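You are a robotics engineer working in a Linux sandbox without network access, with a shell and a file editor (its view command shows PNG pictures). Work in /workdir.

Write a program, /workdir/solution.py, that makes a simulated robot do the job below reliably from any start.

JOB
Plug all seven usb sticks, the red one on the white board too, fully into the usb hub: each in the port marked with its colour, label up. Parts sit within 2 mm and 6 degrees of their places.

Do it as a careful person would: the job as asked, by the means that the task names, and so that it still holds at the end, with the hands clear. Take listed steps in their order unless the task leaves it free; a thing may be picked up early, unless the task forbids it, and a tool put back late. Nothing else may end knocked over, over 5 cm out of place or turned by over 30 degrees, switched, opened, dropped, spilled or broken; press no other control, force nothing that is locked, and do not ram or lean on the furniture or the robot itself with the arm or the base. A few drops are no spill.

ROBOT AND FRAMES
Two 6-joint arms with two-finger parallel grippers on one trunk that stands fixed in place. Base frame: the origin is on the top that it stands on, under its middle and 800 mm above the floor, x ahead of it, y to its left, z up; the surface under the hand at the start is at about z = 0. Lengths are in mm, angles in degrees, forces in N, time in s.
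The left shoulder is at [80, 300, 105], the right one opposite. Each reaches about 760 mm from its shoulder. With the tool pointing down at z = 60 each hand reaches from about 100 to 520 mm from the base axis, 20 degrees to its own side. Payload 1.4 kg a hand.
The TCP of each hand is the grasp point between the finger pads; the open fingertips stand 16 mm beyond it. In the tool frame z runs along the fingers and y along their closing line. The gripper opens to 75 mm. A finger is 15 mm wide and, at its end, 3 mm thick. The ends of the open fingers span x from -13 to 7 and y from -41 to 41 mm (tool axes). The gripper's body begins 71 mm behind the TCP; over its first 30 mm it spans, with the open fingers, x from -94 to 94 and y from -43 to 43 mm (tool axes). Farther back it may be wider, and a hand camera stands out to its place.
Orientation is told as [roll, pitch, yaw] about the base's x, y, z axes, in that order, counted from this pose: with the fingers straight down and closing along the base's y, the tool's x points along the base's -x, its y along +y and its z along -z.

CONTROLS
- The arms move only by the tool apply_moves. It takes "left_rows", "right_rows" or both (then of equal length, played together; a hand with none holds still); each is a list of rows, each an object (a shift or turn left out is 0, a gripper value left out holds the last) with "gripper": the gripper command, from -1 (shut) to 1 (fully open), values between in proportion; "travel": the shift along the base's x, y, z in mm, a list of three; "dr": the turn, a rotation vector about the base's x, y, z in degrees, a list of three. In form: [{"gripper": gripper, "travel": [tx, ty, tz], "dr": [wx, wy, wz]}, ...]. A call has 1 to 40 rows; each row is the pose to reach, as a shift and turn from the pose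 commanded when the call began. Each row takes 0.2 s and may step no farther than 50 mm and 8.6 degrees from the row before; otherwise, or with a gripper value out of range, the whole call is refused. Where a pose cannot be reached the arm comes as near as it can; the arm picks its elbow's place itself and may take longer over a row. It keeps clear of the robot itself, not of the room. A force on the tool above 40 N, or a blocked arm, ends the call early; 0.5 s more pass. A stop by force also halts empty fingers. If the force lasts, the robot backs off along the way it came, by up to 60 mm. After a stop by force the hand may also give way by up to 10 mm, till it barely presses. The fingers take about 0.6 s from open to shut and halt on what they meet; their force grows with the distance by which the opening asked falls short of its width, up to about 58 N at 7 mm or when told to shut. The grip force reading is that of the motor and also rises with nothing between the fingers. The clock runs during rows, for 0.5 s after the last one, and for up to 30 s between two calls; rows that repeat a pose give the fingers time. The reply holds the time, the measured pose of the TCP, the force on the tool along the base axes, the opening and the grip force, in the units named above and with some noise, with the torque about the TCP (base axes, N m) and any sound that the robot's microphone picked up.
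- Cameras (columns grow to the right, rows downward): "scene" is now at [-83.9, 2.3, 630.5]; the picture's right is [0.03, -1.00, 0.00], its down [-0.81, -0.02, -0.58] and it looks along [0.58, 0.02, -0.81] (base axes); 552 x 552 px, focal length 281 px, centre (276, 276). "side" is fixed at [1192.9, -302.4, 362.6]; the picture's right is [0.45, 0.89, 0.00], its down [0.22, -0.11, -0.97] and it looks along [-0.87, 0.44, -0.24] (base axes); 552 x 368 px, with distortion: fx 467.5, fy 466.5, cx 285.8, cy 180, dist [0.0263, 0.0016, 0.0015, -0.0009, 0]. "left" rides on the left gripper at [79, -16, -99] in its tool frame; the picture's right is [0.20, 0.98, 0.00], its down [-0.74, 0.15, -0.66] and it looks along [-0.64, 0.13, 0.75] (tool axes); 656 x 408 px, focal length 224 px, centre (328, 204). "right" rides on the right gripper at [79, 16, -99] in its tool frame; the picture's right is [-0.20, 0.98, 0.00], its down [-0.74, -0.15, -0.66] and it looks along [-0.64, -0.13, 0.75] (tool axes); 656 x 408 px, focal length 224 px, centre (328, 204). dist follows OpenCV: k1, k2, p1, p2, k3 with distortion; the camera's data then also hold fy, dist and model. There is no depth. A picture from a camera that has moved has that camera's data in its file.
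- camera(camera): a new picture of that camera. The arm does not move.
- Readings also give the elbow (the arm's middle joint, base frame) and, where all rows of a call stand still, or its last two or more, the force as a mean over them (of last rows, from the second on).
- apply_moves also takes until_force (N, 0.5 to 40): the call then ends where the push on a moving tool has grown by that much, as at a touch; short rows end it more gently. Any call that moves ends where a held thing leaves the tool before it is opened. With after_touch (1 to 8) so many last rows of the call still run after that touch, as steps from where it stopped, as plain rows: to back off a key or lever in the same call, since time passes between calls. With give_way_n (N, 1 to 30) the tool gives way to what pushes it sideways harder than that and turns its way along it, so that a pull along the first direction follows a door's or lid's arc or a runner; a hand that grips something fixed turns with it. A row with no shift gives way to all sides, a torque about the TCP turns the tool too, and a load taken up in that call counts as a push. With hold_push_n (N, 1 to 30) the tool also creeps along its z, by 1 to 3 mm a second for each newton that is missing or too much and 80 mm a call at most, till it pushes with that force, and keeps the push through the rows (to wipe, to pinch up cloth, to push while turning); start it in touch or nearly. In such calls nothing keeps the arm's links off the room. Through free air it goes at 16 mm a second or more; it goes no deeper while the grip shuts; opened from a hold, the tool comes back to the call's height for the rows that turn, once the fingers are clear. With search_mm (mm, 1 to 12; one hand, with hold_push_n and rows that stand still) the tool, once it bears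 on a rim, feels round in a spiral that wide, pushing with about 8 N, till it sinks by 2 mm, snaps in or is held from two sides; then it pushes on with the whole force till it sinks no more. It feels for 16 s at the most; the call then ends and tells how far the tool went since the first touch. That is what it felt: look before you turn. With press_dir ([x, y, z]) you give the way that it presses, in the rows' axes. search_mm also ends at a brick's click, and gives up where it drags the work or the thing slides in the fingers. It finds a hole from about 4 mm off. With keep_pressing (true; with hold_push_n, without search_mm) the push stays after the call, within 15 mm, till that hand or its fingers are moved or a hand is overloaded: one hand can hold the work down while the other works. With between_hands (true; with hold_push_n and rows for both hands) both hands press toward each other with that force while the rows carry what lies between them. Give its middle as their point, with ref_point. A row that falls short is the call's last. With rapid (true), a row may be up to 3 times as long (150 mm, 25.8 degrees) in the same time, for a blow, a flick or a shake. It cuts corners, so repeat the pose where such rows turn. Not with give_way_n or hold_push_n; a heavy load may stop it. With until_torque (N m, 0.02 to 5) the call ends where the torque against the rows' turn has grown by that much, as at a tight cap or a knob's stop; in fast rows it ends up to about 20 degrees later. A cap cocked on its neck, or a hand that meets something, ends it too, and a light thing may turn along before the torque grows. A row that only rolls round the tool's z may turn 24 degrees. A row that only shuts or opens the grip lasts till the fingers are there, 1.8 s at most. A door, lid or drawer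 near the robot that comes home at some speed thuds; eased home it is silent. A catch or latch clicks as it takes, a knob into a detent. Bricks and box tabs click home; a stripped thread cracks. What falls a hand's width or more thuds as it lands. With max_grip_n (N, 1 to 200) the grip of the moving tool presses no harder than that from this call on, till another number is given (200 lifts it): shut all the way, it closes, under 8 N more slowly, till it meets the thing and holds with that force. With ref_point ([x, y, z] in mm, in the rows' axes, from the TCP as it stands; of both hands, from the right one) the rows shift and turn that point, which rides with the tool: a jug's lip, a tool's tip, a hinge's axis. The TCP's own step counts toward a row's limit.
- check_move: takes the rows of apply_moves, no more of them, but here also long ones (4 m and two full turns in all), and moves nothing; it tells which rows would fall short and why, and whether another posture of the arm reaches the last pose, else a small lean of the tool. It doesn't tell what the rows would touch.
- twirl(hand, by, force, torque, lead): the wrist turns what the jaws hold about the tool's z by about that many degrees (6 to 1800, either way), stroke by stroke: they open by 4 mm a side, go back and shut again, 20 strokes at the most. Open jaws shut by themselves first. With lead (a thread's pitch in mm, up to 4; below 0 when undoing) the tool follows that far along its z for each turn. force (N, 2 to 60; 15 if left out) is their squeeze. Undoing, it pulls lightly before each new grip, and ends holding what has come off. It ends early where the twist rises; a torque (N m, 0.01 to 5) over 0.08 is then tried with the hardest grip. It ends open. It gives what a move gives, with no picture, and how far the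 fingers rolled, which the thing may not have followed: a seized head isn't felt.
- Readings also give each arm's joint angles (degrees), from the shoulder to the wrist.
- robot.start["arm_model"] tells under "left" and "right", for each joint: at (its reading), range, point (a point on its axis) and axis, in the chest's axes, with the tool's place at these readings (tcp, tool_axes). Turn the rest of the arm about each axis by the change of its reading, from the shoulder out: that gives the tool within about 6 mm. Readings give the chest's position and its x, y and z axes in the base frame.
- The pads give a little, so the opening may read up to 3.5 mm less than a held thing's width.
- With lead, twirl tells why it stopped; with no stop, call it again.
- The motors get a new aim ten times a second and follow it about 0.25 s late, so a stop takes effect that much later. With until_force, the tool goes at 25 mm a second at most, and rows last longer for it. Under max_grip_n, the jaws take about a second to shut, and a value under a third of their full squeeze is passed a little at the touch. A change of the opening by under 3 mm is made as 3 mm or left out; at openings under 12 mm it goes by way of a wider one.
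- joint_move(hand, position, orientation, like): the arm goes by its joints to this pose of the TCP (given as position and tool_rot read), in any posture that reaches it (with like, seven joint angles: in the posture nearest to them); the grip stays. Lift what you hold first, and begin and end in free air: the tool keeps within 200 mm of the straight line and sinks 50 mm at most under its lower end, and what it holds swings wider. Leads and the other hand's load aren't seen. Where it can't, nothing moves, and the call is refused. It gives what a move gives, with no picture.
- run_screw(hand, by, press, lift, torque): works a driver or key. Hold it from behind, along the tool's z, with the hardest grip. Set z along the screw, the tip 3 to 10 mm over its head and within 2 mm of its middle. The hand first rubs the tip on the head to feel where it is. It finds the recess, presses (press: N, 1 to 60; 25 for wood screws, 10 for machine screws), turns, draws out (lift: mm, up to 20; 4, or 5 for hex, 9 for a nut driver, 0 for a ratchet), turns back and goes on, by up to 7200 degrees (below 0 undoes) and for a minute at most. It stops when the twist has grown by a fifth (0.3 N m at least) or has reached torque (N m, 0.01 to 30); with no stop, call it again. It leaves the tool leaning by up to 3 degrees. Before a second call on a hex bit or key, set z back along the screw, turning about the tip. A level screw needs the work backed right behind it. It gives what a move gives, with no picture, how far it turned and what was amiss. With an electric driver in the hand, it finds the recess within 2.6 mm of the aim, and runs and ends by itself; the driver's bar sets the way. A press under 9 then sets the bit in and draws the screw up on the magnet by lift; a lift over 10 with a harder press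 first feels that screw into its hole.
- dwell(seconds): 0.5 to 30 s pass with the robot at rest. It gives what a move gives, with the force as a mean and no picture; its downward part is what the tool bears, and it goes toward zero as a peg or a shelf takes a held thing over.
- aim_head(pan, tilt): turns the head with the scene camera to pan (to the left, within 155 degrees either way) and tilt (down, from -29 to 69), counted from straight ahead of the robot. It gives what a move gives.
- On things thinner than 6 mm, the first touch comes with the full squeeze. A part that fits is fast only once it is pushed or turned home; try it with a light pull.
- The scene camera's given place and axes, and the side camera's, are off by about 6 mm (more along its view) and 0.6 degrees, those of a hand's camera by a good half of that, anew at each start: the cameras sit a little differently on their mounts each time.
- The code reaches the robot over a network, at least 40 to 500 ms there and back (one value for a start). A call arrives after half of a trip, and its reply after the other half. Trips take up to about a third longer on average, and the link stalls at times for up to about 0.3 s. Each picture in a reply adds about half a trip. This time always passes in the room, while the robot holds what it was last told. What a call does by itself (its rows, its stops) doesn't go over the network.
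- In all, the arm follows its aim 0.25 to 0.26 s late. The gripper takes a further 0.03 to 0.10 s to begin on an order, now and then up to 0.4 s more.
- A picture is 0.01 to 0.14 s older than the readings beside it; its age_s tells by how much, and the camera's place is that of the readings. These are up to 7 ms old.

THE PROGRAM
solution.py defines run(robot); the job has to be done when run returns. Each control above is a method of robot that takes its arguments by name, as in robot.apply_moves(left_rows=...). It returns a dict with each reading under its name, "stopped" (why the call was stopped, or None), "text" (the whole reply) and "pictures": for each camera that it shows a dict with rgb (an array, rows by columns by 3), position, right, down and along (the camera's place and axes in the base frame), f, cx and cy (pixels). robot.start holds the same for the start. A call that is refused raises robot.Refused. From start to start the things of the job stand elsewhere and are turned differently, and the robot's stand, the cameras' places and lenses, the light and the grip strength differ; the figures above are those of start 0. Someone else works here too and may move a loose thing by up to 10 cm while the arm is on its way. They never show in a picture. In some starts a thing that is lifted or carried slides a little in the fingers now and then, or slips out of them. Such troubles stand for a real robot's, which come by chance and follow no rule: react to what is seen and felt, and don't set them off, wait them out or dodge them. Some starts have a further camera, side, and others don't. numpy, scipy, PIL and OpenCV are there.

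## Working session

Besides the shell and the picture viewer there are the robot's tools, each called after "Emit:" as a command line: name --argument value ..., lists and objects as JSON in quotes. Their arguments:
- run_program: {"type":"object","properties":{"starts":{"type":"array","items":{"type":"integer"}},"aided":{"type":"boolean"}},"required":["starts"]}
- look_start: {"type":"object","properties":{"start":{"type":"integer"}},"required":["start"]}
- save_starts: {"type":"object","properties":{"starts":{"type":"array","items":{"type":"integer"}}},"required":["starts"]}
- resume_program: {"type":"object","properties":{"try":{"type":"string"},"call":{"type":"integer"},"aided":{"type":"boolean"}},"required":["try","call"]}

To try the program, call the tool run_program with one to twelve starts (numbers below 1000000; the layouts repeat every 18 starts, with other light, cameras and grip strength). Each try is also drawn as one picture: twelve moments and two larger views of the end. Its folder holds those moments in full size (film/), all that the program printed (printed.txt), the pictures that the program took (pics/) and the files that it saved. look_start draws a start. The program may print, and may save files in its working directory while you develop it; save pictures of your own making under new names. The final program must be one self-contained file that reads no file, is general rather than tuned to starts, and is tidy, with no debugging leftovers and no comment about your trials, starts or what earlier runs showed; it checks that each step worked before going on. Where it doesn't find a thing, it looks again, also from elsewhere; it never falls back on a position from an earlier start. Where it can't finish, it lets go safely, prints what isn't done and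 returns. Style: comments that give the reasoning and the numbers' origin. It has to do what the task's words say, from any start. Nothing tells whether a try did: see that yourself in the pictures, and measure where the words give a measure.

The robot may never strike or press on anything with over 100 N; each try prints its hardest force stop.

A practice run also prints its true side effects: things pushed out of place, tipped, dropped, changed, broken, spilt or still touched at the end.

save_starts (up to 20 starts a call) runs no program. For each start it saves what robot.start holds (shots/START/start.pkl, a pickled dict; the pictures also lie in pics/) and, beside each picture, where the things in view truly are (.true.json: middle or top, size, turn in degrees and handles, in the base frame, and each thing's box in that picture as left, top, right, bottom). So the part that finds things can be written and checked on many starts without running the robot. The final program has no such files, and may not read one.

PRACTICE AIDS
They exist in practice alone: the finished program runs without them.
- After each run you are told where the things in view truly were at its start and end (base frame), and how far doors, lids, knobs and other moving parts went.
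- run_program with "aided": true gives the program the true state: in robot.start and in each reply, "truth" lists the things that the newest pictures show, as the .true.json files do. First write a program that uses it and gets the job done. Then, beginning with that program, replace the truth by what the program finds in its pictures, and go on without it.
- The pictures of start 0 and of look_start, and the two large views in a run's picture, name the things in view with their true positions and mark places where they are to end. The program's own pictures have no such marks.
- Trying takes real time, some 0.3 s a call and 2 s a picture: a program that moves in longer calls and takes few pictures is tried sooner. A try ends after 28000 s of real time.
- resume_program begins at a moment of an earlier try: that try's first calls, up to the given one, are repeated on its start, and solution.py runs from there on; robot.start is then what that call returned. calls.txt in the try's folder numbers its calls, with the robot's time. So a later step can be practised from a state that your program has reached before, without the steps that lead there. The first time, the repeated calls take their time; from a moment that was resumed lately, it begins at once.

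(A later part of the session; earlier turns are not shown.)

View /workdir/runs/033_start410/film.png

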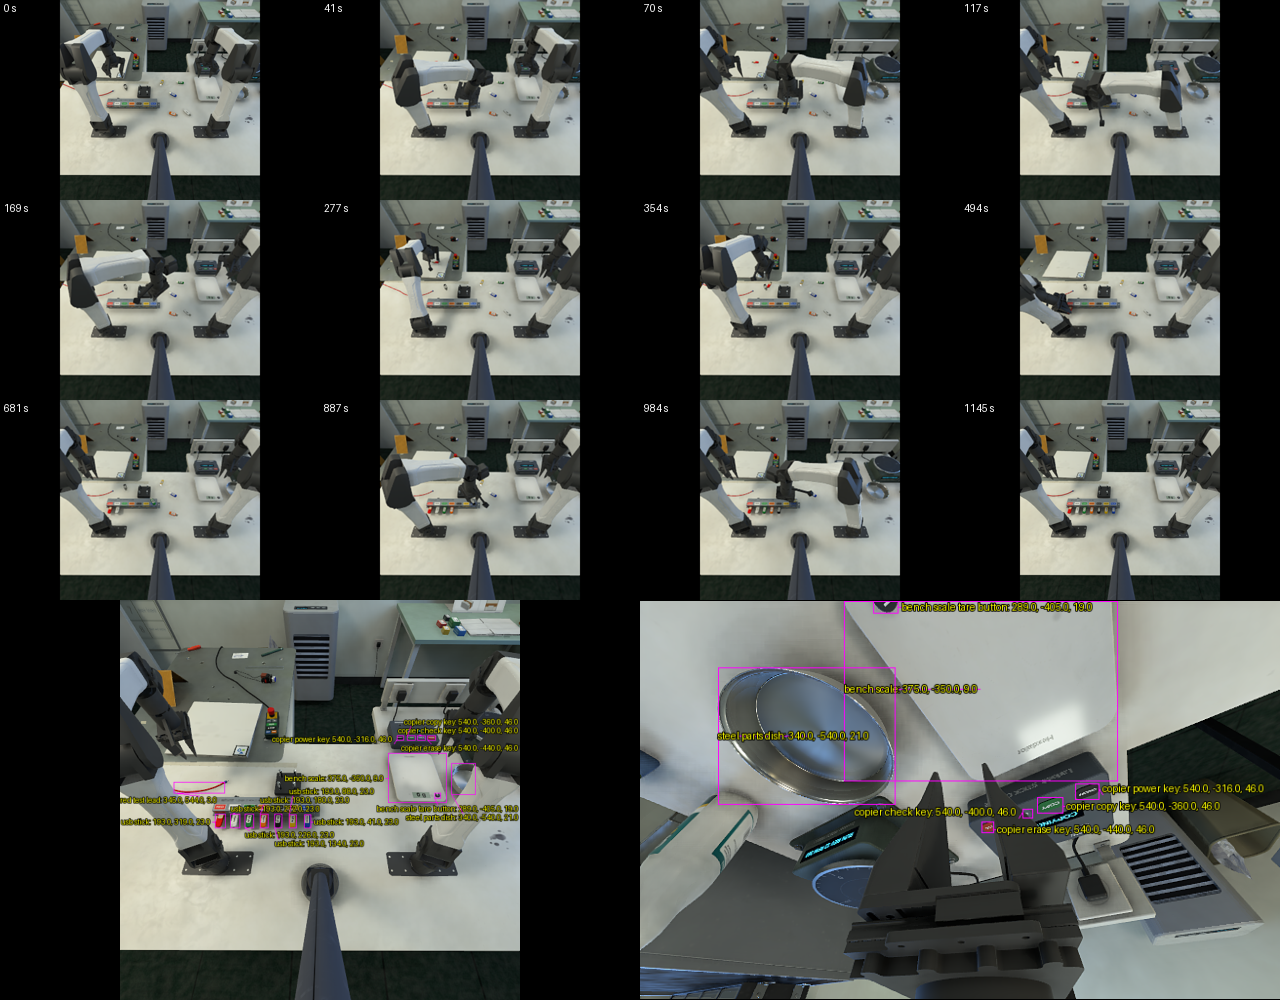

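```bash
cd /workdir && for d in runs/033_start*; do echo "== $d"; awk '{ $1=""; $2=""; $3=""; print }' $d/calls.txt | sort | uniq -c | sort -rn | head -8; done; sed -n 1,120p solution.py
```

```text
== runs/033_start400
    204    check_move
    203    apply_moves
     74    camera
== runs/033_start401
    236    apply_moves
    232    check_move
     80    camera
== runs/033_start402
    198    check_move
    194    apply_moves
     73    camera
== runs/033_start403
    237    apply_moves
    231    check_move
     80    camera
== runs/033_start404
    261    apply_moves
    257    check_move
     83    camera
== runs/033_start405
    206    check_move
    205    apply_moves
     74    camera
== runs/033_start406
    222    apply_moves
    217    check_move
     79    camera
== runs/033_start407
    259    apply_moves
    251    check_move
     82    camera
== runs/033_start408
    197    apply_moves
    187    check_move
     71    camera
== runs/033_start409
    275    check_move
    234    apply_moves
     77    camera
== runs/033_start410
    314    check_move
    298    apply_moves
     91    camera
== runs/033_start411
    226    apply_moves
    223    check_move
     78    camera
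"""Plugs seven usb sticks into the ports of their colour.

The arms' readings are several millimetres off, and a port takes a plug from only one. So each arm
first learns its errors from pictures of the hub. Sticks are found by comparing pictures with
drawings of them. A planner picks hand and grip for each, with a stop on the hub's top where one
grip does not serve both ends of the way. At the port the plug is rubbed over the mouth till it
enters, and pushed home; a last picture tells how deep it sits.

Poses are 4 x 4 matrices in the base frame unless told otherwise; units are mm, degrees and N.
"""
import contextlib
import copy
import itertools
import re

import cv2
import numpy as np
from scipy.optimize import least_squares, linear_sum_assignment
from scipy.spatial.transform import Rotation
from scipy.special import ndtr

COLOURS = ("red", "white", "green", "orange", "black", "yellow", "blue")
# Print colours as sRGB, read off the labels and scaled so that white is 1.
TINT = {"red": (0.88, 0.12, 0.12), "white": (1.0, 1.0, 1.0), "green": (0.13, 0.58, 0.22),
        "orange": (0.98, 0.47, 0.11), "black": (0.15, 0.15, 0.16), "yellow": (0.98, 0.77, 0.12),
        "blue": (0.13, 0.29, 0.77)}

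# Hub frame: on the table under the middle port, x into the hub, z up. All sizes come from
# a bundle adjustment of hand camera pictures.
PORT_PITCH = 46.0
PORT_Z = 23.0
HUB_SIZE = (51.0, 320.0, 46.0)

# Stick frame: middle of the body's front face, x toward the plug, z toward the label.
BODY_LENGTH = 43.5
BODY_HALF_WIDTH = 9.35
BODY_HALF_HEIGHT = 4.0
PLUG_LENGTH = 13.5
PLUG_HALF_WIDTH = 5.95
PLUG_HALF_HEIGHT = 1.9
LABEL_X = -17.4
EDGE_RISE = 2 * (BODY_HALF_WIDTH - BODY_HALF_HEIGHT)  # how much taller a stick is on its edge
STICK_MIDDLE = (PLUG_LENGTH - BODY_LENGTH) / 2

# One finger in the tool frame as (x, distance outward from its pad, z), measured in the hands'
# own pictures. It is a thin blade that widens toward -x like a wedge.
TIP = np.array([2.0, 0.0, 14.3])
BLADE = np.array([(7, 0, 14.3), (7, 2.3, 14.3), (-3.5, 0, 14.3), (-3.5, 2.4, 14.3),
                  (6, 0, -12), (6, 8.2, -12), (-28.5, 0, -12), (-28.5, 3, -12)])
SHANK = np.array([*BLADE[4:], (10, 23, -55), (10, 23, -78), (10, 0, -78), (-50, 0, -38), (-50, 12, -50),
                  (-75, 0, -78)])


# ---------------------------------------------------------------------------- geometry

FINGERS_DOWN = np.diag([-1.0, 1.0, -1.0])


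def frame(position=(0, 0, 0), roll=0.0, pitch=0.0, yaw=0.0):
    T = np.eye(4)
    T[:3, :3] = Rotation.from_euler("xyz", (roll, pitch, yaw), degrees=True).as_matrix()
    T[:3, 3] = position
    return T


def tool_frame(position, roll=0.0, pitch=0.0, yaw=0.0):
    T = frame(position, roll, pitch, yaw)
    T[:3, :3] = T[:3, :3] @ FINGERS_DOWN
    return T


def inv(T):
    out = np.eye(4)
    out[:3, :3] = T[:3, :3].T
    out[:3, 3] = -T[:3, :3].T @ T[:3, 3]
    return out


def carry(T, points):
    return np.asarray(points, float) @ T[:3, :3].T + T[:3, 3]


def nudge(x):
    """The frame for a shift (mm) and a rotation vector (degrees)."""
    T = np.eye(4)
    T[:3, :3] = cv2.Rodrigues(np.radians(np.asarray(x[3:6], float)))[0]
    T[:3, 3] = x[:3]
    return T


def turn_of(R):
    return Rotation.from_matrix(R[:3, :3]).as_rotvec(degrees=True)


def offset(T):
    """The inverse of nudge."""
    return np.r_[T[:3, 3], turn_of(T)]


def gap(goal, now):
    """Shift and turn along the base axes that lead from one pose to another."""
    return np.r_[goal[:3, 3] - now[:3, 3], turn_of(goal[:3, :3] @ now[:3, :3].T)]


def moved(T, step):
    """The inverse of gap."""
    out = nudge(np.r_[0, 0, 0, step[3:]]) @ T
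    out[:3, 3] = T[:3, 3] + step[:3]
    return out


def heading(T):
    return float(np.degrees(np.arctan2(T[1, 0], T[0, 0])))


def wrap(angle):
    return (angle + 180.0) % 360.0 - 180.0


def raised(T, dz):
```

```bash
cd /workdir && python3 - <<'E'
import glob,cv2,numpy as np
tiles=[]
for d in sorted(glob.glob('runs/033_start*')):
    ps=sorted(p for p in glob.glob(d+'/pics/*.png') if 'left' in p or 'right' in p)
    print(d, ps[-3:], sorted(glob.glob(d+'/film/*'))[-1])
    im=cv2.imread(sorted(glob.glob(d+'/film/*'))[-1]); print(im.shape)
E
```

```text
runs/033_start400 ['runs/033_start400/pics/514_right.png', 'runs/033_start400/pics/517_right.png', 'runs/033_start400/pics/523_right.png'] runs/033_start400/film/11_783s.png
(400, 640, 3)
runs/033_start401 ['runs/033_start401/pics/584_right.png', 'runs/033_start401/pics/587_right.png', 'runs/033_start401/pics/593_right.png'] runs/033_start401/film/11_999s.png
(400, 640, 3)
runs/033_start402 ['runs/033_start402/pics/497_right.png', 'runs/033_start402/pics/500_right.png', 'runs/033_start402/pics/506_right.png'] runs/033_start402/film/11_728s.png
(400, 640, 3)
runs/033_start403 ['runs/033_start403/pics/583_left.png', 'runs/033_start403/pics/586_left.png', 'runs/033_start403/pics/592_left.png'] runs/033_start403/film/11_825s.png
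(400, 640, 3)
runs/033_start404 ['runs/033_start404/pics/638_left.png', 'runs/033_start404/pics/641_left.png', 'runs/033_start404/pics/647_left.png'] runs/033_start404/film/11_1005s.png
(400, 640, 3)
runs/033_start405 ['runs/033_start405/pics/520_left.png', 'runs/033_start405/pics/523_left.png', 'runs/033_start405/pics/529_left.png'] runs/033_start405/film/11_924s.png
(400, 640, 3)
runs/033_start406 ['runs/033_start406/pics/553_right.png', 'runs/033_start406/pics/556_right.png', 'runs/033_start406/pics/563_right.png'] runs/033_start406/film/11_950s.png
(400, 640, 3)
runs/033_start407 ['runs/033_start407/pics/627_right.png', 'runs/033_start407/pics/630_right.png', 'runs/033_start407/pics/636_right.png'] runs/033_start407/film/11_906s.png
(400, 640, 3)
runs/033_start408 ['runs/033_start408/pics/487_right.png', 'runs/033_start408/pics/491_right.png', 'runs/033_start408/pics/497_right.png'] runs/033_start408/film/11_855s.png
(400, 640, 3)
runs/033_start409 ['runs/033_start409/pics/619_left.png', 'runs/033_start409/pics/623_left.png', 'runs/033_start409/pics/629_left.png'] runs/033_start409/film/11_831s.png
(400, 640, 3)
runs/033_start410 ['runs/033_start410/pics/742_right.png', 'runs/033_start410/pics/745_right.png', 'runs/033_start410/pics/751_right.png'] runs/033_start410/film/11_1145s.png
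(400, 640, 3)
runs/033_start411 ['runs/033_start411/pics/561_right.png', 'runs/033_start411/pics/565_right.png', 'runs/033_start411/pics/571_right.png'] runs/033_start411/film/11_867s.png
(400, 640, 3)
```

```bash
cd /workdir && sed -n 1560,2082p solution.py
```

```text
    elif kind in COLOURS:
        sure = fit[2] < 0.65 and (score > 0.62 or close > 0.7)
    else:
        sure = fit[2] < 0.85 and max(score, close) > 0.62
    return lying(view.pose @ fit[0]) if sure else None


def tip_in(port, S):
    """Where the tip of the plug is in a port's frame."""
    return (inv(port) @ S @ PLUG_TIP)[:3, 3]


def pitched(S, x, pitch):
    """A stick's pose, pitched about the point x of its axis."""
    return S @ frame((x, 0, 0), pitch=pitch) @ frame((-x, 0, 0))


class Job:
    def __init__(self, robot):
        self.robot = robot
        self.hands = [Hand(robot, side) for side in ("left", "right")]
        self.hands[0].partner, self.hands[1].partner = self.hands[::-1]
        # sticks holds the poses as far as known; depths holds those sticks that were let go in their ports.
        self.sticks, self.depths, self.leads, self.views = {}, {}, {}, []
        # Where a stick got lost from sight on the hub's top, that place counts as taken.
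        self.strays = {}
        self.surveys, self.searches = 0, dict.fromkeys(COLOURS, 0)
        # What each stick may look like, the likeliest kind first, and where the label of one on its edge faces.
        self.kinds, self.label_sides = {colour: [colour] for colour in COLOURS}, {}

    def scene(self):
        picture = self.robot.camera(camera="scene")["pictures"]["scene"]
        return View(picture, camera_pose(picture))

    def others(self, colour):
        return [S for name, S in (*self.sticks.items(), *self.strays.items()) if name != colour]

    def doubt_side(self, colour):
        """After a fall or a push, a stick may lie any way up."""
        self.kinds[colour] = [colour + face + stand for stand in ("", ON_EDGE) for face in ("", UNDERSIDE)]
        self.label_sides[colour] = np.zeros(3)

    def goal(self, colour):
        kind = self.kinds[colour][0]
        return "flat" if ON_EDGE in kind else "over" if UNDERSIDE in kind else colour

    def seated(self, colour):
        return self.depths.get(colour, 0) > SEATED

    def measure_hub(self):
        found = find_hub(self.scene())
        for pan, tilt in ((0, 55), (20, 50), (-20, 50), (0, 68)):
            if found is None:
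                for hand in self.hands:
                    hand.park()
                self.robot.aim_head(pan=pan, tilt=tilt)
                found = find_hub(self.scene())
        if found is None:
            raise Trouble("the hub was not found")
        self.hub = HubSurvey(self.hands, *found)
        for hand in self.hands:
            if not (self.hub.calibrate(hand) or self.hub.calibrate(hand)):
                raise Trouble(f"the {hand.side} hand's camera does not make out the hub")
        self.planner = Planner(self.hub)

    # ------------------------------------------------------------------------ finding sticks

    def survey(self):
        """Pictures of the whole table, each time from somewhat different places."""
        shift = (0, 9, -9)[self.surveys % 3]
        self.surveys += 1
        for hand in self.hands:
            hand.park()
        self.views, self.leads = [self.scene()], {}
        for hand in self.hands:
            for bearing, radius, turn in LOOKOUTS:
                with contextlib.suppress(Trouble):
                    # Nearly shut fingers hide least.
                    hand.travel(hand.at_station(bearing + shift, radius + shift, 135, -5, turn), 20)
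                    self.views.append(hand.look())
            hand.park()

    def plugged_corners(self):
        return [carry(self.sticks[colour], stick_corners(1.5)) for colour in self.depths]

    def past_hub(self, view):
        """A view for things on the table, which the hub and the sticks in it may partly hide."""
        return view.without([self.hub.corners, *self.plugged_corners()], 1)

    def leads_for(self, colour):
        """The places where the survey shows something like this stick, likeliest first."""
        if colour not in self.leads:
            found = []
            for view, kind in itertools.product(self.views, self.kinds[colour]):
                camera, low, likes = view.pose[:3, 3], self.past_hub(view), []
                for x, y in itertools.product((130, 370, 610), (-330, -90, 150, 390)):
                    # The white board, 13 mm thick, lies far out on the left.
                    centre = np.array([x, y, 17 if x > 500 and y > 0 else 4])
                    # Beyond 5.5 mm a pixel a stick is only a speck.
                    if np.sum((camera - centre) ** 2) / (view.f * camera[2]) < 5.5:
                        likes += find_sticks(low, kind, centre, 125)
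                # Later on a stick may also have fallen onto the hub.
                for y in (-85, 85) * (self.surveys > 1):
                    on_top = find_sticks(view, kind, carry(self.hub.pose, (25, y, ON_HUB)), 90)
                    likes += [(score, S) for score, S in on_top if score > 0.66 and self.hub.is_under(S)]
                # Without its label the white stick is like many a patch of light.
                found += [(score - 0.2 * kind.startswith("white "), S) for score, S in likes]
            groups = []
            for score, S in sorted(found, key=lambda entry: -entry[0]):
                group = next((g for g in groups if np.linalg.norm(middle_of(g[1]) - middle_of(S)) < 35), None)
                if group is None:
                    groups.append(group := [0.0, S])
                group[0] += max(0.0, score - 0.4) ** 2
            groups.sort(key=lambda g: -g[0])
            self.leads[colour] = [S for weight, S in groups[:3] if weight > max(0.03, 0.25 * groups[0][0])]
        return self.leads[colour]

    def search(self, colour):
        """The next place to look for a stick; where none is left, the table is surveyed anew."""
        if not self.leads_for(colour) and self.searches[colour] < 3:
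            self.searches[colour] += 1
            if self.searches[colour] > 1:
                self.doubt_side(colour)
            self.survey()
        if not self.leads_for(colour):
            raise Lost("it is nowhere to be seen")
        return self.leads[colour].pop(0)

    def spot(self, hand, colour):
        """Finds a stick from 70 mm above where it should be; it may have been moved by 100 mm."""
        view, middle = hand.look(), middle_of(self.sticks[colour])
        kinds = self.kinds[colour]
        if middle[2] > 35 and (kinds[0] == colour or len(kinds) == 1):
            # Among the hub's labels only the pattern on a stick's own top is sure to stand out.
            found = recognise(view, self.sticks[colour], kinds[0], 8, 0.48)
            if found is not None:
                del kinds[1:]
                return found
        low = self.past_hub(view)
        likes = [(score, S, kind) for kind in kinds
                 for score, S in (*find_sticks(low, kind, (*middle[:2], middle[2] if middle[2] < 35 else 4), 125),
                                  *find_sticks(view, kind, (*middle[:2], ON_HUB), 125))
                 if score > 0.52 and (S[2, 3] < 35 or self.hub.is_under(S))]
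        # The white stick's lettering is a surer sign than its outline. A stick on the table can be taken for
        # one on the hub, so the level counts too.
        likes.sort(key=lambda like: 0.15 * (abs(like[1][2, 3] - middle[2]) > 20) - like[0] - (like[2] == "white"))
        for score, S, kind in likes:
            found = confirm(low if S[2, 3] < 35 else view, S, kind, score)
            if found is not None:
                self.kinds[colour] = [kind] + [other for other in kinds if colour != kind != other]
                if ON_EDGE in kind:
                    # The farther to its side the camera is, the surer it tells the two faces apart.
                    aside = carry(inv(found), view.pose[:3, 3])[1] * found[:3, 1]
                    self.label_sides[colour] += -aside if UNDERSIDE in kind else aside
                return found
        raise Lost("it is not where it seemed to be")

    def inspect(self, hand, colour):
        """The pose of the stick that lies just below the fingertips, and the camera's place."""
        view, S = hand.look(), self.sticks[colour]
        camera = view.pose[:3, 3]
        if S[2, 3] > 35:
            S = along_sight(S, camera, UP, ON_HUB - S[2, 3])
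        else:
            view = self.past_hub(view)
        found = recognise(view, S, self.kinds[colour][0], 4, 0.38)
        if found is None:
            raise Moved("it is no longer under the hand")
        return found, camera

    def see_hub(self, view, S):
        """The hub's pose as it shows behind a stick at S. Between the two, the arm's errors cancel."""
        view = view.without([carry(S, stick_corners(1.5)), *self.plugged_corners()], 2)
        seen = fit_hub(view, inv(view.pose) @ self.hub.pose, self.hub.marks, 16)
        return self.hub.pose if seen is None else view.pose @ seen[0]

    def see_load(self, hand, colour, grip):
        """Checks that the stick is still held and measures how. Returns the view and the hub's pose."""
        # In a rolled grip the fingers come 0.1 mm closer for each degree that the stick rolls on.
        if not (hand.width - 0.65 if grip.roll else grip.widths[0]) < hand.opening < grip.widths[1]:
            raise Trouble("the stick has slipped")
        view, S, kind = hand.look(), hand.pose @ hand.held, self.kinds[colour][0]
        prior = inv(view.pose) @ S
        # The pads keep the stick from rolling, but in a rolled grip it tips by a few degrees as it is lifted.
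        fit = fit_stick(view, prior, kind, at_known_distance(prior, (2, 1.5, 2, 0.1, 4 if grip.roll else 1, 1.5)))
        # A stick that slides in the fingers also turns between the pads. That is believed if it fits clearly better.
        guesses = [pitched(prior, grip.pose[0, 3], pitch) for pitch in (0, -12, 12)]
        score, T = max((match_stick(view, T, kind, 12, True) for T in guesses), key=lambda match: match[0])
        if score > 0.45 and np.abs(gap(T, prior)).max() > 1.5:
            slid = fit_stick(view, T, kind, at_known_distance(prior, (5, 2, 5, 0.1, 8, 2)), prior)
            if slid is not None and slid[2] < (0.75 if fit is None else fit[2] - 0.05):
                fit = slid
        if fit is not None:
            hand.held = inv(hand.pose) @ view.pose @ fit[0]
        return view, self.see_hub(view, hand.pose @ hand.held)

    def see_depth(self, view, port, colour):
        """How deep a stick is in its port, or None if it is not there."""
        port = inv(view.pose) @ port
        # A plug that is only part way in may hang.
        guesses = [pitched(on_axis(port, depth), PLUG_LENGTH - depth, pitch) for depth in (4, 7, 10, 13)
                   for pitch in ((0,) if depth > 10 else (0, -8, -16))]
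        matches = [match_stick(view, T, colour, 2, True) for T in guesses]
        best = int(np.argmax([score for score, _ in matches]))
        fit = fit_stick(view, matches[best][1], colour, within((3, 0.4, 0.3, 1, 1.5, 1)), guesses[best])
        return tip_in(port, fit[0])[0] if fit is not None and matches[best][0] > 0.3 else None

    # ------------------------------------------------------------------------ handling sticks

    def approach(self, colour):
        """Brings a hand over a stick, set for its next carry, and returns that carry."""
        ready = None
        for attempt in range(5):
            guess, goal, others = self.sticks[colour], self.goal(colour), self.others(colour)
            if goal == "flat":
                step = self.planner.plan_drag(guess, others, ready, self.label_sides[colour])
            else:
                step = self.planner.plan(guess, goal, others, ready) or self.planner.plan_drag(guess, others, ready)
            if step is None:
                raise Lost("there is no way to take it to its port")
            hand, grip = step[:2]
            over = back(guess @ grip.pose, 70)
            if (hand, grip) == ready and np.abs(gap(over, hand.pose)).max() < 20:
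                return step
            hand.partner.park()
            try:
                hand.travel(over, grip.opening)
            except Trouble:
                self.planner.doubt(step[2], hand, grip)
                continue
            try:
                self.sticks[colour], ready = self.spot(hand, colour), (hand, grip)
            except Lost:
                # A second look at this place will then be taken from another side.
                self.planner.doubt(step[2], hand, grip)
                raise
            # Views from two postures disagree by a few mm, which must not change the plan to and fro.
            if np.abs(gap(self.sticks[colour], guess)).max() < 6 + 3 * attempt and goal == self.goal(colour) != "flat":
                return step
        raise Trouble("it does not stay in one place")

    def feel_ground(self, hand, grip, S):
        """How much higher than thought a stick lies, from touching the ground beside it with some 4 N."""
        for press in (5, 11, 17):
            hand.glide(raised(S @ grip.pose, -press), 6)
            rise = (carry(hand.pose, TIP) - carry(S @ grip.pose, TIP))[2]
            if rise > 2.5 - press:
                hand.follow(hand.line(raised(S @ grip.pose, rise + 3)))
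                return rise
        raise Trouble("the fingers find no ground")

    def grasp(self, hand, grip, S, press):
        """Goes down to a stick, press mm beyond touching what it lies on, and shuts gently on it."""
        hand.glide(raised(S @ grip.pose, -press), 8)
        # The fingers centre and straighten the stick; the other errors of the hold remain.
        error = offset(inv(S @ grip.pose) @ hand.pose)
        # A sudden squeeze would twist the stick out of a steeply rolled grip.
        hand.close((5, 13, 20, 27, 36) if abs(grip.roll) > 32 else (5, 15, 200))
        if not grip.widths[0] < hand.opening < grip.widths[1]:
            raise Trouble(f"the fingers shut to {hand.opening} mm")
        hand.held, hand.width = inv(grip.pose @ nudge(error * (1, 0, 1, 0, 1, 0))), hand.opening

    def pick_up(self, hand, colour, grip):
        for _ in range(3):
            guess = self.sticks[colour]
            hand.settle(back(guess @ grip.pose, 24))
            S, camera = self.inspect(hand, colour)
            self.sticks[colour] = S
            if np.abs(gap(S, guess)).max() < 5:
                break
        if S[2, 3] < 35:
            S = self.sticks[colour] = along_sight(S, camera, UP, self.feel_ground(hand, grip, S))
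        self.grasp(hand, grip, S, 0 if grip.roll else 1)
        del self.kinds[colour][1:]
        self.leads[colour] = []
        self.strays.pop(colour, None)
        hand.follow(hand.line(raised(hand.pose, 15), 6))

    def put_down(self, hand, colour, grip, place):
        hand.travel(raised(place @ inv(hand.held), 20))
        hand.settle(raised(place @ inv(hand.held), 12))
        hub = self.see_load(hand, colour, grip)[1]
        self.set_down(hand, grip, hub @ inv(self.hub.pose) @ place)
        self.sticks[colour] = place

    def turn_over(self, hand, colour, grip):
        """Rolls a stick that is held by its ends onto its long side, and with a second stroke onto its back."""
        S = self.sticks[colour]
        self.doubt_side(colour)
        for stroke in range(2):
            if stroke:
                hand.travel(back(S @ grip.pose, 24), grip.opening)
                hand.settle(back(S @ grip.pose, 12))
                self.grasp(hand, grip, S, 0)
            end = S @ grip.stroke
            hand.travel(raised(end @ inv(hand.held), 20))
            hand.settle(raised(end @ inv(hand.held), 10))
            self.set_down(hand, grip, raised(end, -1.5))

    def drag(self, hand, colour, poke, shift):
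        """Pulls a stick along or over, under shut fingertips that press on its top with some 4 N."""
        S = raised(self.sticks[colour], EDGE_RISE * (self.goal(colour) == "flat"))
        hand.settle(raised(S @ poke.pose, 14))
        top = raised(S @ poke.pose, self.feel_ground(hand, poke, S) - 4)
        hand.glide(top, 6)
        self.sticks[colour] = frame(shift) @ self.sticks[colour]
        self.doubt_side(colour)
        hand.creep(hand.line(frame(shift) @ top, 4))
        self.let_go(hand, poke)

    def set_down(self, hand, grip, S):
        hand.glide(raised(S @ inv(hand.held), -1.5), 5)
        self.let_go(hand, grip)

    def let_go(self, hand, grip):
        hand.open(grip.release)
        hand.creep(hand.line(back(hand.true_pose(hand.aim), 24), 6))

    def press(self, hand, grip, port, steps):
        """Leads the held plug's tip through steps of (depth, y, z, push in N, shake) at a port."""
        steps = np.array(steps, float)
        sticks = np.array([grip.at_port(port, *step[:3]) for step in steps])
        q = hand.joints_for(sticks @ inv(hand.held), hand.q)[0]
        hand.creep(q + hand.lead(q, port[:3, 3], steps[:, 3:4] * port[:3, 0]) + steps[:, 4:] * SHAKE)

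    def touch_face(self, hand, colour, grip, port, beside):
        """Rests the plug's tip on the hub, half beside the mouth. Returns the port's pose.

        The touch tells the stick's distance from the camera, which the picture alone does not.
        """
        self.press(hand, grip, port, [(depth, beside, 0, push, (-1) ** k) for k, (depth, push) in enumerate(
            ((-4, 0), (-2, 0), (0, 0), (1, 0), (2, 0.5), (2, 1), (2, 1.5), (2, 2), (2, 2)))] + [(2, beside, 0, 2, 0)])
        view, hub = self.see_load(hand, colour, grip)
        port, S = hub @ self.hub.port(colour), hand.pose @ hand.held
        T = inv(view.pose) @ along_sight(S, view.pose[:3, 3], port[:3, 0], -tip_in(port, S)[0])
        fit = fit_stick(view, T, colour, within((0.15, 1, 2, 0.1, 2 if grip.roll else 1, 1)))
        hand.held = inv(hand.pose) @ view.pose @ (T if fit is None else fit[0])
        return port

    def enter(self, hand, colour, grip):
        """Works the plug into the mouth of its port, and returns the port's pose.

        The mouth takes the plug from about 1 mm off, and friction keeps the arm from being so
        exact. So the tip is rubbed to and fro over the mouth under a push of 2 N.
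        """
        port = self.hub.pose @ self.hub.port(colour)
        # The arm has more room on the side away from its foot.
        side = np.sign(port[1, 3] - hand.chain.foot[1])
        hand.travel(raised(grip.at_port(port, -7), 40) @ inv(hand.held))
        port = self.see_load(hand, colour, grip)[1] @ self.hub.port(colour)
        hand.creep(hand.line(grip.at_port(port, -8, 3 * side) @ inv(hand.held), 10))
        for attempt in range(4):
            hand.settle(grip.at_port(port, -5, 5 * side) @ inv(hand.held), tolerance=1.5)
            port = self.touch_face(hand, colour, grip, port, 5 * side)
            k = np.arange(31 + 15 * attempt)
            across = side * (5 + attempt / 2) * np.cos(k * np.pi / 3)
            upward = (3.5 + attempt / 2) * np.sin(2 * np.pi * k / k[-1])
            rub = [(2, y, z, 1.3 + attempt / 3, 0.7 * (-1) ** i) for i, (y, z) in enumerate(zip(across, upward))]
            self.press(hand, grip, port, rub + [(3, 0, 0, 3, shake) for shake in (1, -1, 1, -1, 0)])
            held, felt = hand.held, tip_in(port, hand.pose @ hand.held)
            seen = tip_in(self.see_load(hand, colour, grip)[1] @ self.hub.port(colour), hand.pose @ hand.held)
            hand.held = held
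            if felt[0] + seen[0] < 2 * 2.3 or np.abs(seen[1:]).max() > 4.5:
                self.press(hand, grip, port, [(depth, 0, 0, 0, (-1) ** depth) for depth in range(1, -7, -1)])
                # A plug that does not come away from the hub is in the mouth after all.
                if felt[0] < 1.5 or tip_in(port, hand.pose @ held)[0] < -2.5:
                    continue
            # Plug and port are now in line, so the plug's place is the best measure of the port's.
            return port @ frame(felt * (0, 1, 1))
        raise Trouble("the plug does not find the port")

    def push_home(self, hand, colour, grip, port, pushes):
        """Pushes the plug in, with one force after the other till it feels home, and lets go."""
        depth = 8 if grip.part_way else PLUG_LENGTH
        for push in pushes:
            # Push and release share a call: an arm that ends a call far behind its aim counts as blocked.
            forces = np.r_[np.linspace(2, push, 10), [push] * 5, np.linspace(push, 0, 12)]
            first = max(5, tip_in(port, hand.pose @ hand.held)[0]) + 2
            try:
                self.press(hand, grip, port, [(min(first + 2 * k, depth), 0, 0, force, (-1) ** k * (force > 0))
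                                              for k, force in enumerate(forces)])
            except Trouble:
                stop = tip_in(port, hand.pose @ hand.held)[0]
                self.press(hand, grip, port, [(stop, 0, 0, 0, shake) for shake in (1, -1, 0)])
            felt = tip_in(port, hand.pose @ hand.held)[0]
            # Once the push is off, the motors tell 10 to 12 mm for a plug that is home.
            if felt > 9.7:
                break
        if felt < 5:
            raise Trouble("the plug does not go in far enough to stay")
        self.depths[colour], self.sticks[colour] = 5, self.hub.pose @ self.hub.port(colour)
        self.let_go(hand, grip)

    def check_port(self, hand, colour):
        """Looks how deep a stick that was let go sits in its port. Returns the port's pose as seen."""
        view = hand.look()
        port = self.see_hub(view, self.sticks[colour]) @ self.hub.port(colour)
        depth = self.see_depth(view, port, colour)
        if depth is None:
            del self.depths[colour]
            self.doubt_side(colour)
            self.sticks[colour] = raised(on_axis(self.sticks[colour], -15), 4 - PORT_Z)
        else:
            self.depths[colour] = depth
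        return port

    def push_again(self, colour):
        """Takes hold of a stick that is only part way in its port, and pushes it home."""
        port = self.hub.pose @ self.hub.port(colour)
        hand, grip = self.planner.way_to_port(colour, self.others(colour), self.depths[colour])
        hand.partner.park()
        hand.travel(back(on_axis(port, self.depths[colour]) @ grip.pose, 45), grip.release)
        hand.settle(back(on_axis(port, self.depths[colour]) @ grip.pose, 24))
        port = self.check_port(hand, colour)
        if colour in self.depths and not self.seated(colour):
            try:
                self.grasp(hand, grip, on_axis(port, self.depths[colour]), 1)
                self.push_home(hand, colour, grip, port, (PUSH + 2,))
            except Trouble:
                self.let_go(hand, grip)
            self.planner.doubt((colour, "again"), hand, grip, 0.3)
            self.check_port(hand, colour)

    def recover(self, hand, colour, grip):
        """After trouble: a stick that is still held goes back where it was taken from."""
        if colour in self.depths or hand.held is None:
            self.let_go(hand, grip)
            return
        if hand.opening < 5:
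            # It fell out on the way, so most likely it lies below the hand.
            self.sticks[colour] = stick_at((*hand.pose[:2, 3], 4), heading(hand.pose @ hand.held))
            self.doubt_side(colour)
            self.let_go(hand, grip)
            with contextlib.suppress(Lost):
                self.sticks[colour] = self.spot(hand, colour)
            return
        port, place = self.hub.pose @ self.hub.port(colour), self.sticks[colour]
        if np.linalg.norm(tip_in(port, hand.pose @ hand.held)) < 15:
            self.press(hand, grip, port, [(-8, 0, 0, force, 0) for force in (0, -1.5, -3, -1.5, 0)])
        hand.travel(raised(place @ inv(hand.held), 15))
        # The trouble may have shifted it in the fingers.
        with contextlib.suppress(Trouble):
            self.see_load(hand, colour, grip)
        self.doubt_side(colour)
        self.set_down(hand, grip, place)

    def empty_hands(self):
        """A stick that can be brought nowhere is lowered till it touches something, and let go."""
        for hand in self.hands:
            if hand.held is not None:
                with contextlib.suppress(Trouble):
                    hand.follow(hand.line(raised(hand.pose, 12 - hand.pose[2, 3]), 10), until_force=8)
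                hand.open(40)

    def carry_on(self, colour):
        """One carry of a stick toward its port."""
        hand, grip, start, place, pose = self.approach(colour)
        try:
            if place == "aside":
                self.drag(hand, colour, grip, pose)
                return
            self.pick_up(hand, colour, grip)
            if place == colour:
                port = self.enter(hand, colour, grip)
                self.push_home(hand, colour, grip, port, (PUSH / 2,) if grip.part_way else (PUSH, PUSH + 2))
                self.check_port(hand, colour)
            elif place == "over":
                self.turn_over(hand, colour, grip)
            else:
                self.put_down(hand, colour, grip, pose)
        except Trouble as trouble:
            if not isinstance(trouble, Moved):
                self.planner.doubt(start if hand.held is None else place, hand, grip, 0.6)
            self.recover(hand, colour, grip)

    def plug(self, colour):
        """Takes one step after the other till the stick is seen to be home. Without trouble, three are enough."""
        for _ in range(12):
            if self.seated(colour):
                return
            try:
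                if colour in self.depths:
                    self.push_again(colour)
                else:
                    if colour not in self.sticks:
                        self.sticks[colour] = self.search(colour)
                    self.carry_on(colour)
            except Lost:
                S = self.sticks.pop(colour, frame())
                if S[2, 3] > 35 and colour not in self.strays:
                    self.strays[colour] = self.sticks[colour] = S
                    self.doubt_side(colour)
            except Trouble:
                self.empty_hands()

    def run(self):
        self.measure_hub()
        self.survey()
        for colour in COLOURS:
            if self.leads_for(colour):
                self.sticks[colour] = self.leads[colour].pop(0)

        def under_ports(colour):
            x, y, _ = carry(inv(self.hub.pose), middle_of(self.sticks.get(colour, frame((1000, 0, 0)))))
            return -120 < x < 0 and abs(y) < HUB_SIZE[1] / 2 + 40

        # Sticks that lie in front of the hub go first, before plugged ones stand out over them.
        for colour in sorted(self.hub.order, key=under_ports, reverse=True):
            self.plug(colour)
        # What is left gets a second turn, now that the others are out of its way.
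        self.planner.doubts.clear()
        for colour in self.hub.order:
            self.plug(colour)


def run(robot):
    job = Job(robot)
    try:
        job.run()
    except Trouble as trouble:
        print("Stopped:", trouble)
    job.empty_hands()
    for hand in job.hands:
```

```bash
cd /workdir && python3 - <<'E'
import glob,cv2,numpy as np
tiles=[]
for d in sorted(glob.glob('runs/033_start*')):
    im=cv2.imread(sorted(glob.glob(d+'/film/*'))[-1])
    # crop middle part (scene 400x400 centred)
    x0=(im.shape[1]-400)//2
    c=im[160:260,x0+40:x0+320]
    c=cv2.resize(c,None,fx=2.2,fy=2.2,interpolation=cv2.INTER_CUBIC)
    cv2.putText(c,d[-3:],(5,20),0,0.7,(0,0,255),2)
    tiles.append(c)
rows=[np.hstack(tiles[i:i+2]) for i in range(0,12,2)]
cv2.imwrite('/tmp/ends033.png',np.vstack(rows))
tiles=[]
for d in sorted(glob.glob('runs/033_start*')):
    ps=sorted(p for p in glob.glob(d+'/pics/*.png') if 'left' in p or 'right' in p)
    im=cv2.imread(ps[-1]); cv2.putText(im,d[-3:],(5,20),0,0.7,(0,0,255),2)
    tiles.append(cv2.resize(im,None,fx=0.8,fy=0.8,interpolation=cv2.INTER_AREA))
rows=[np.hstack(tiles[i:i+3]) for i in range(0,12,3)]
cv2.imwrite('/tmp/last033.png',np.vstack(rows))
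E
```

```text
(no output)
```

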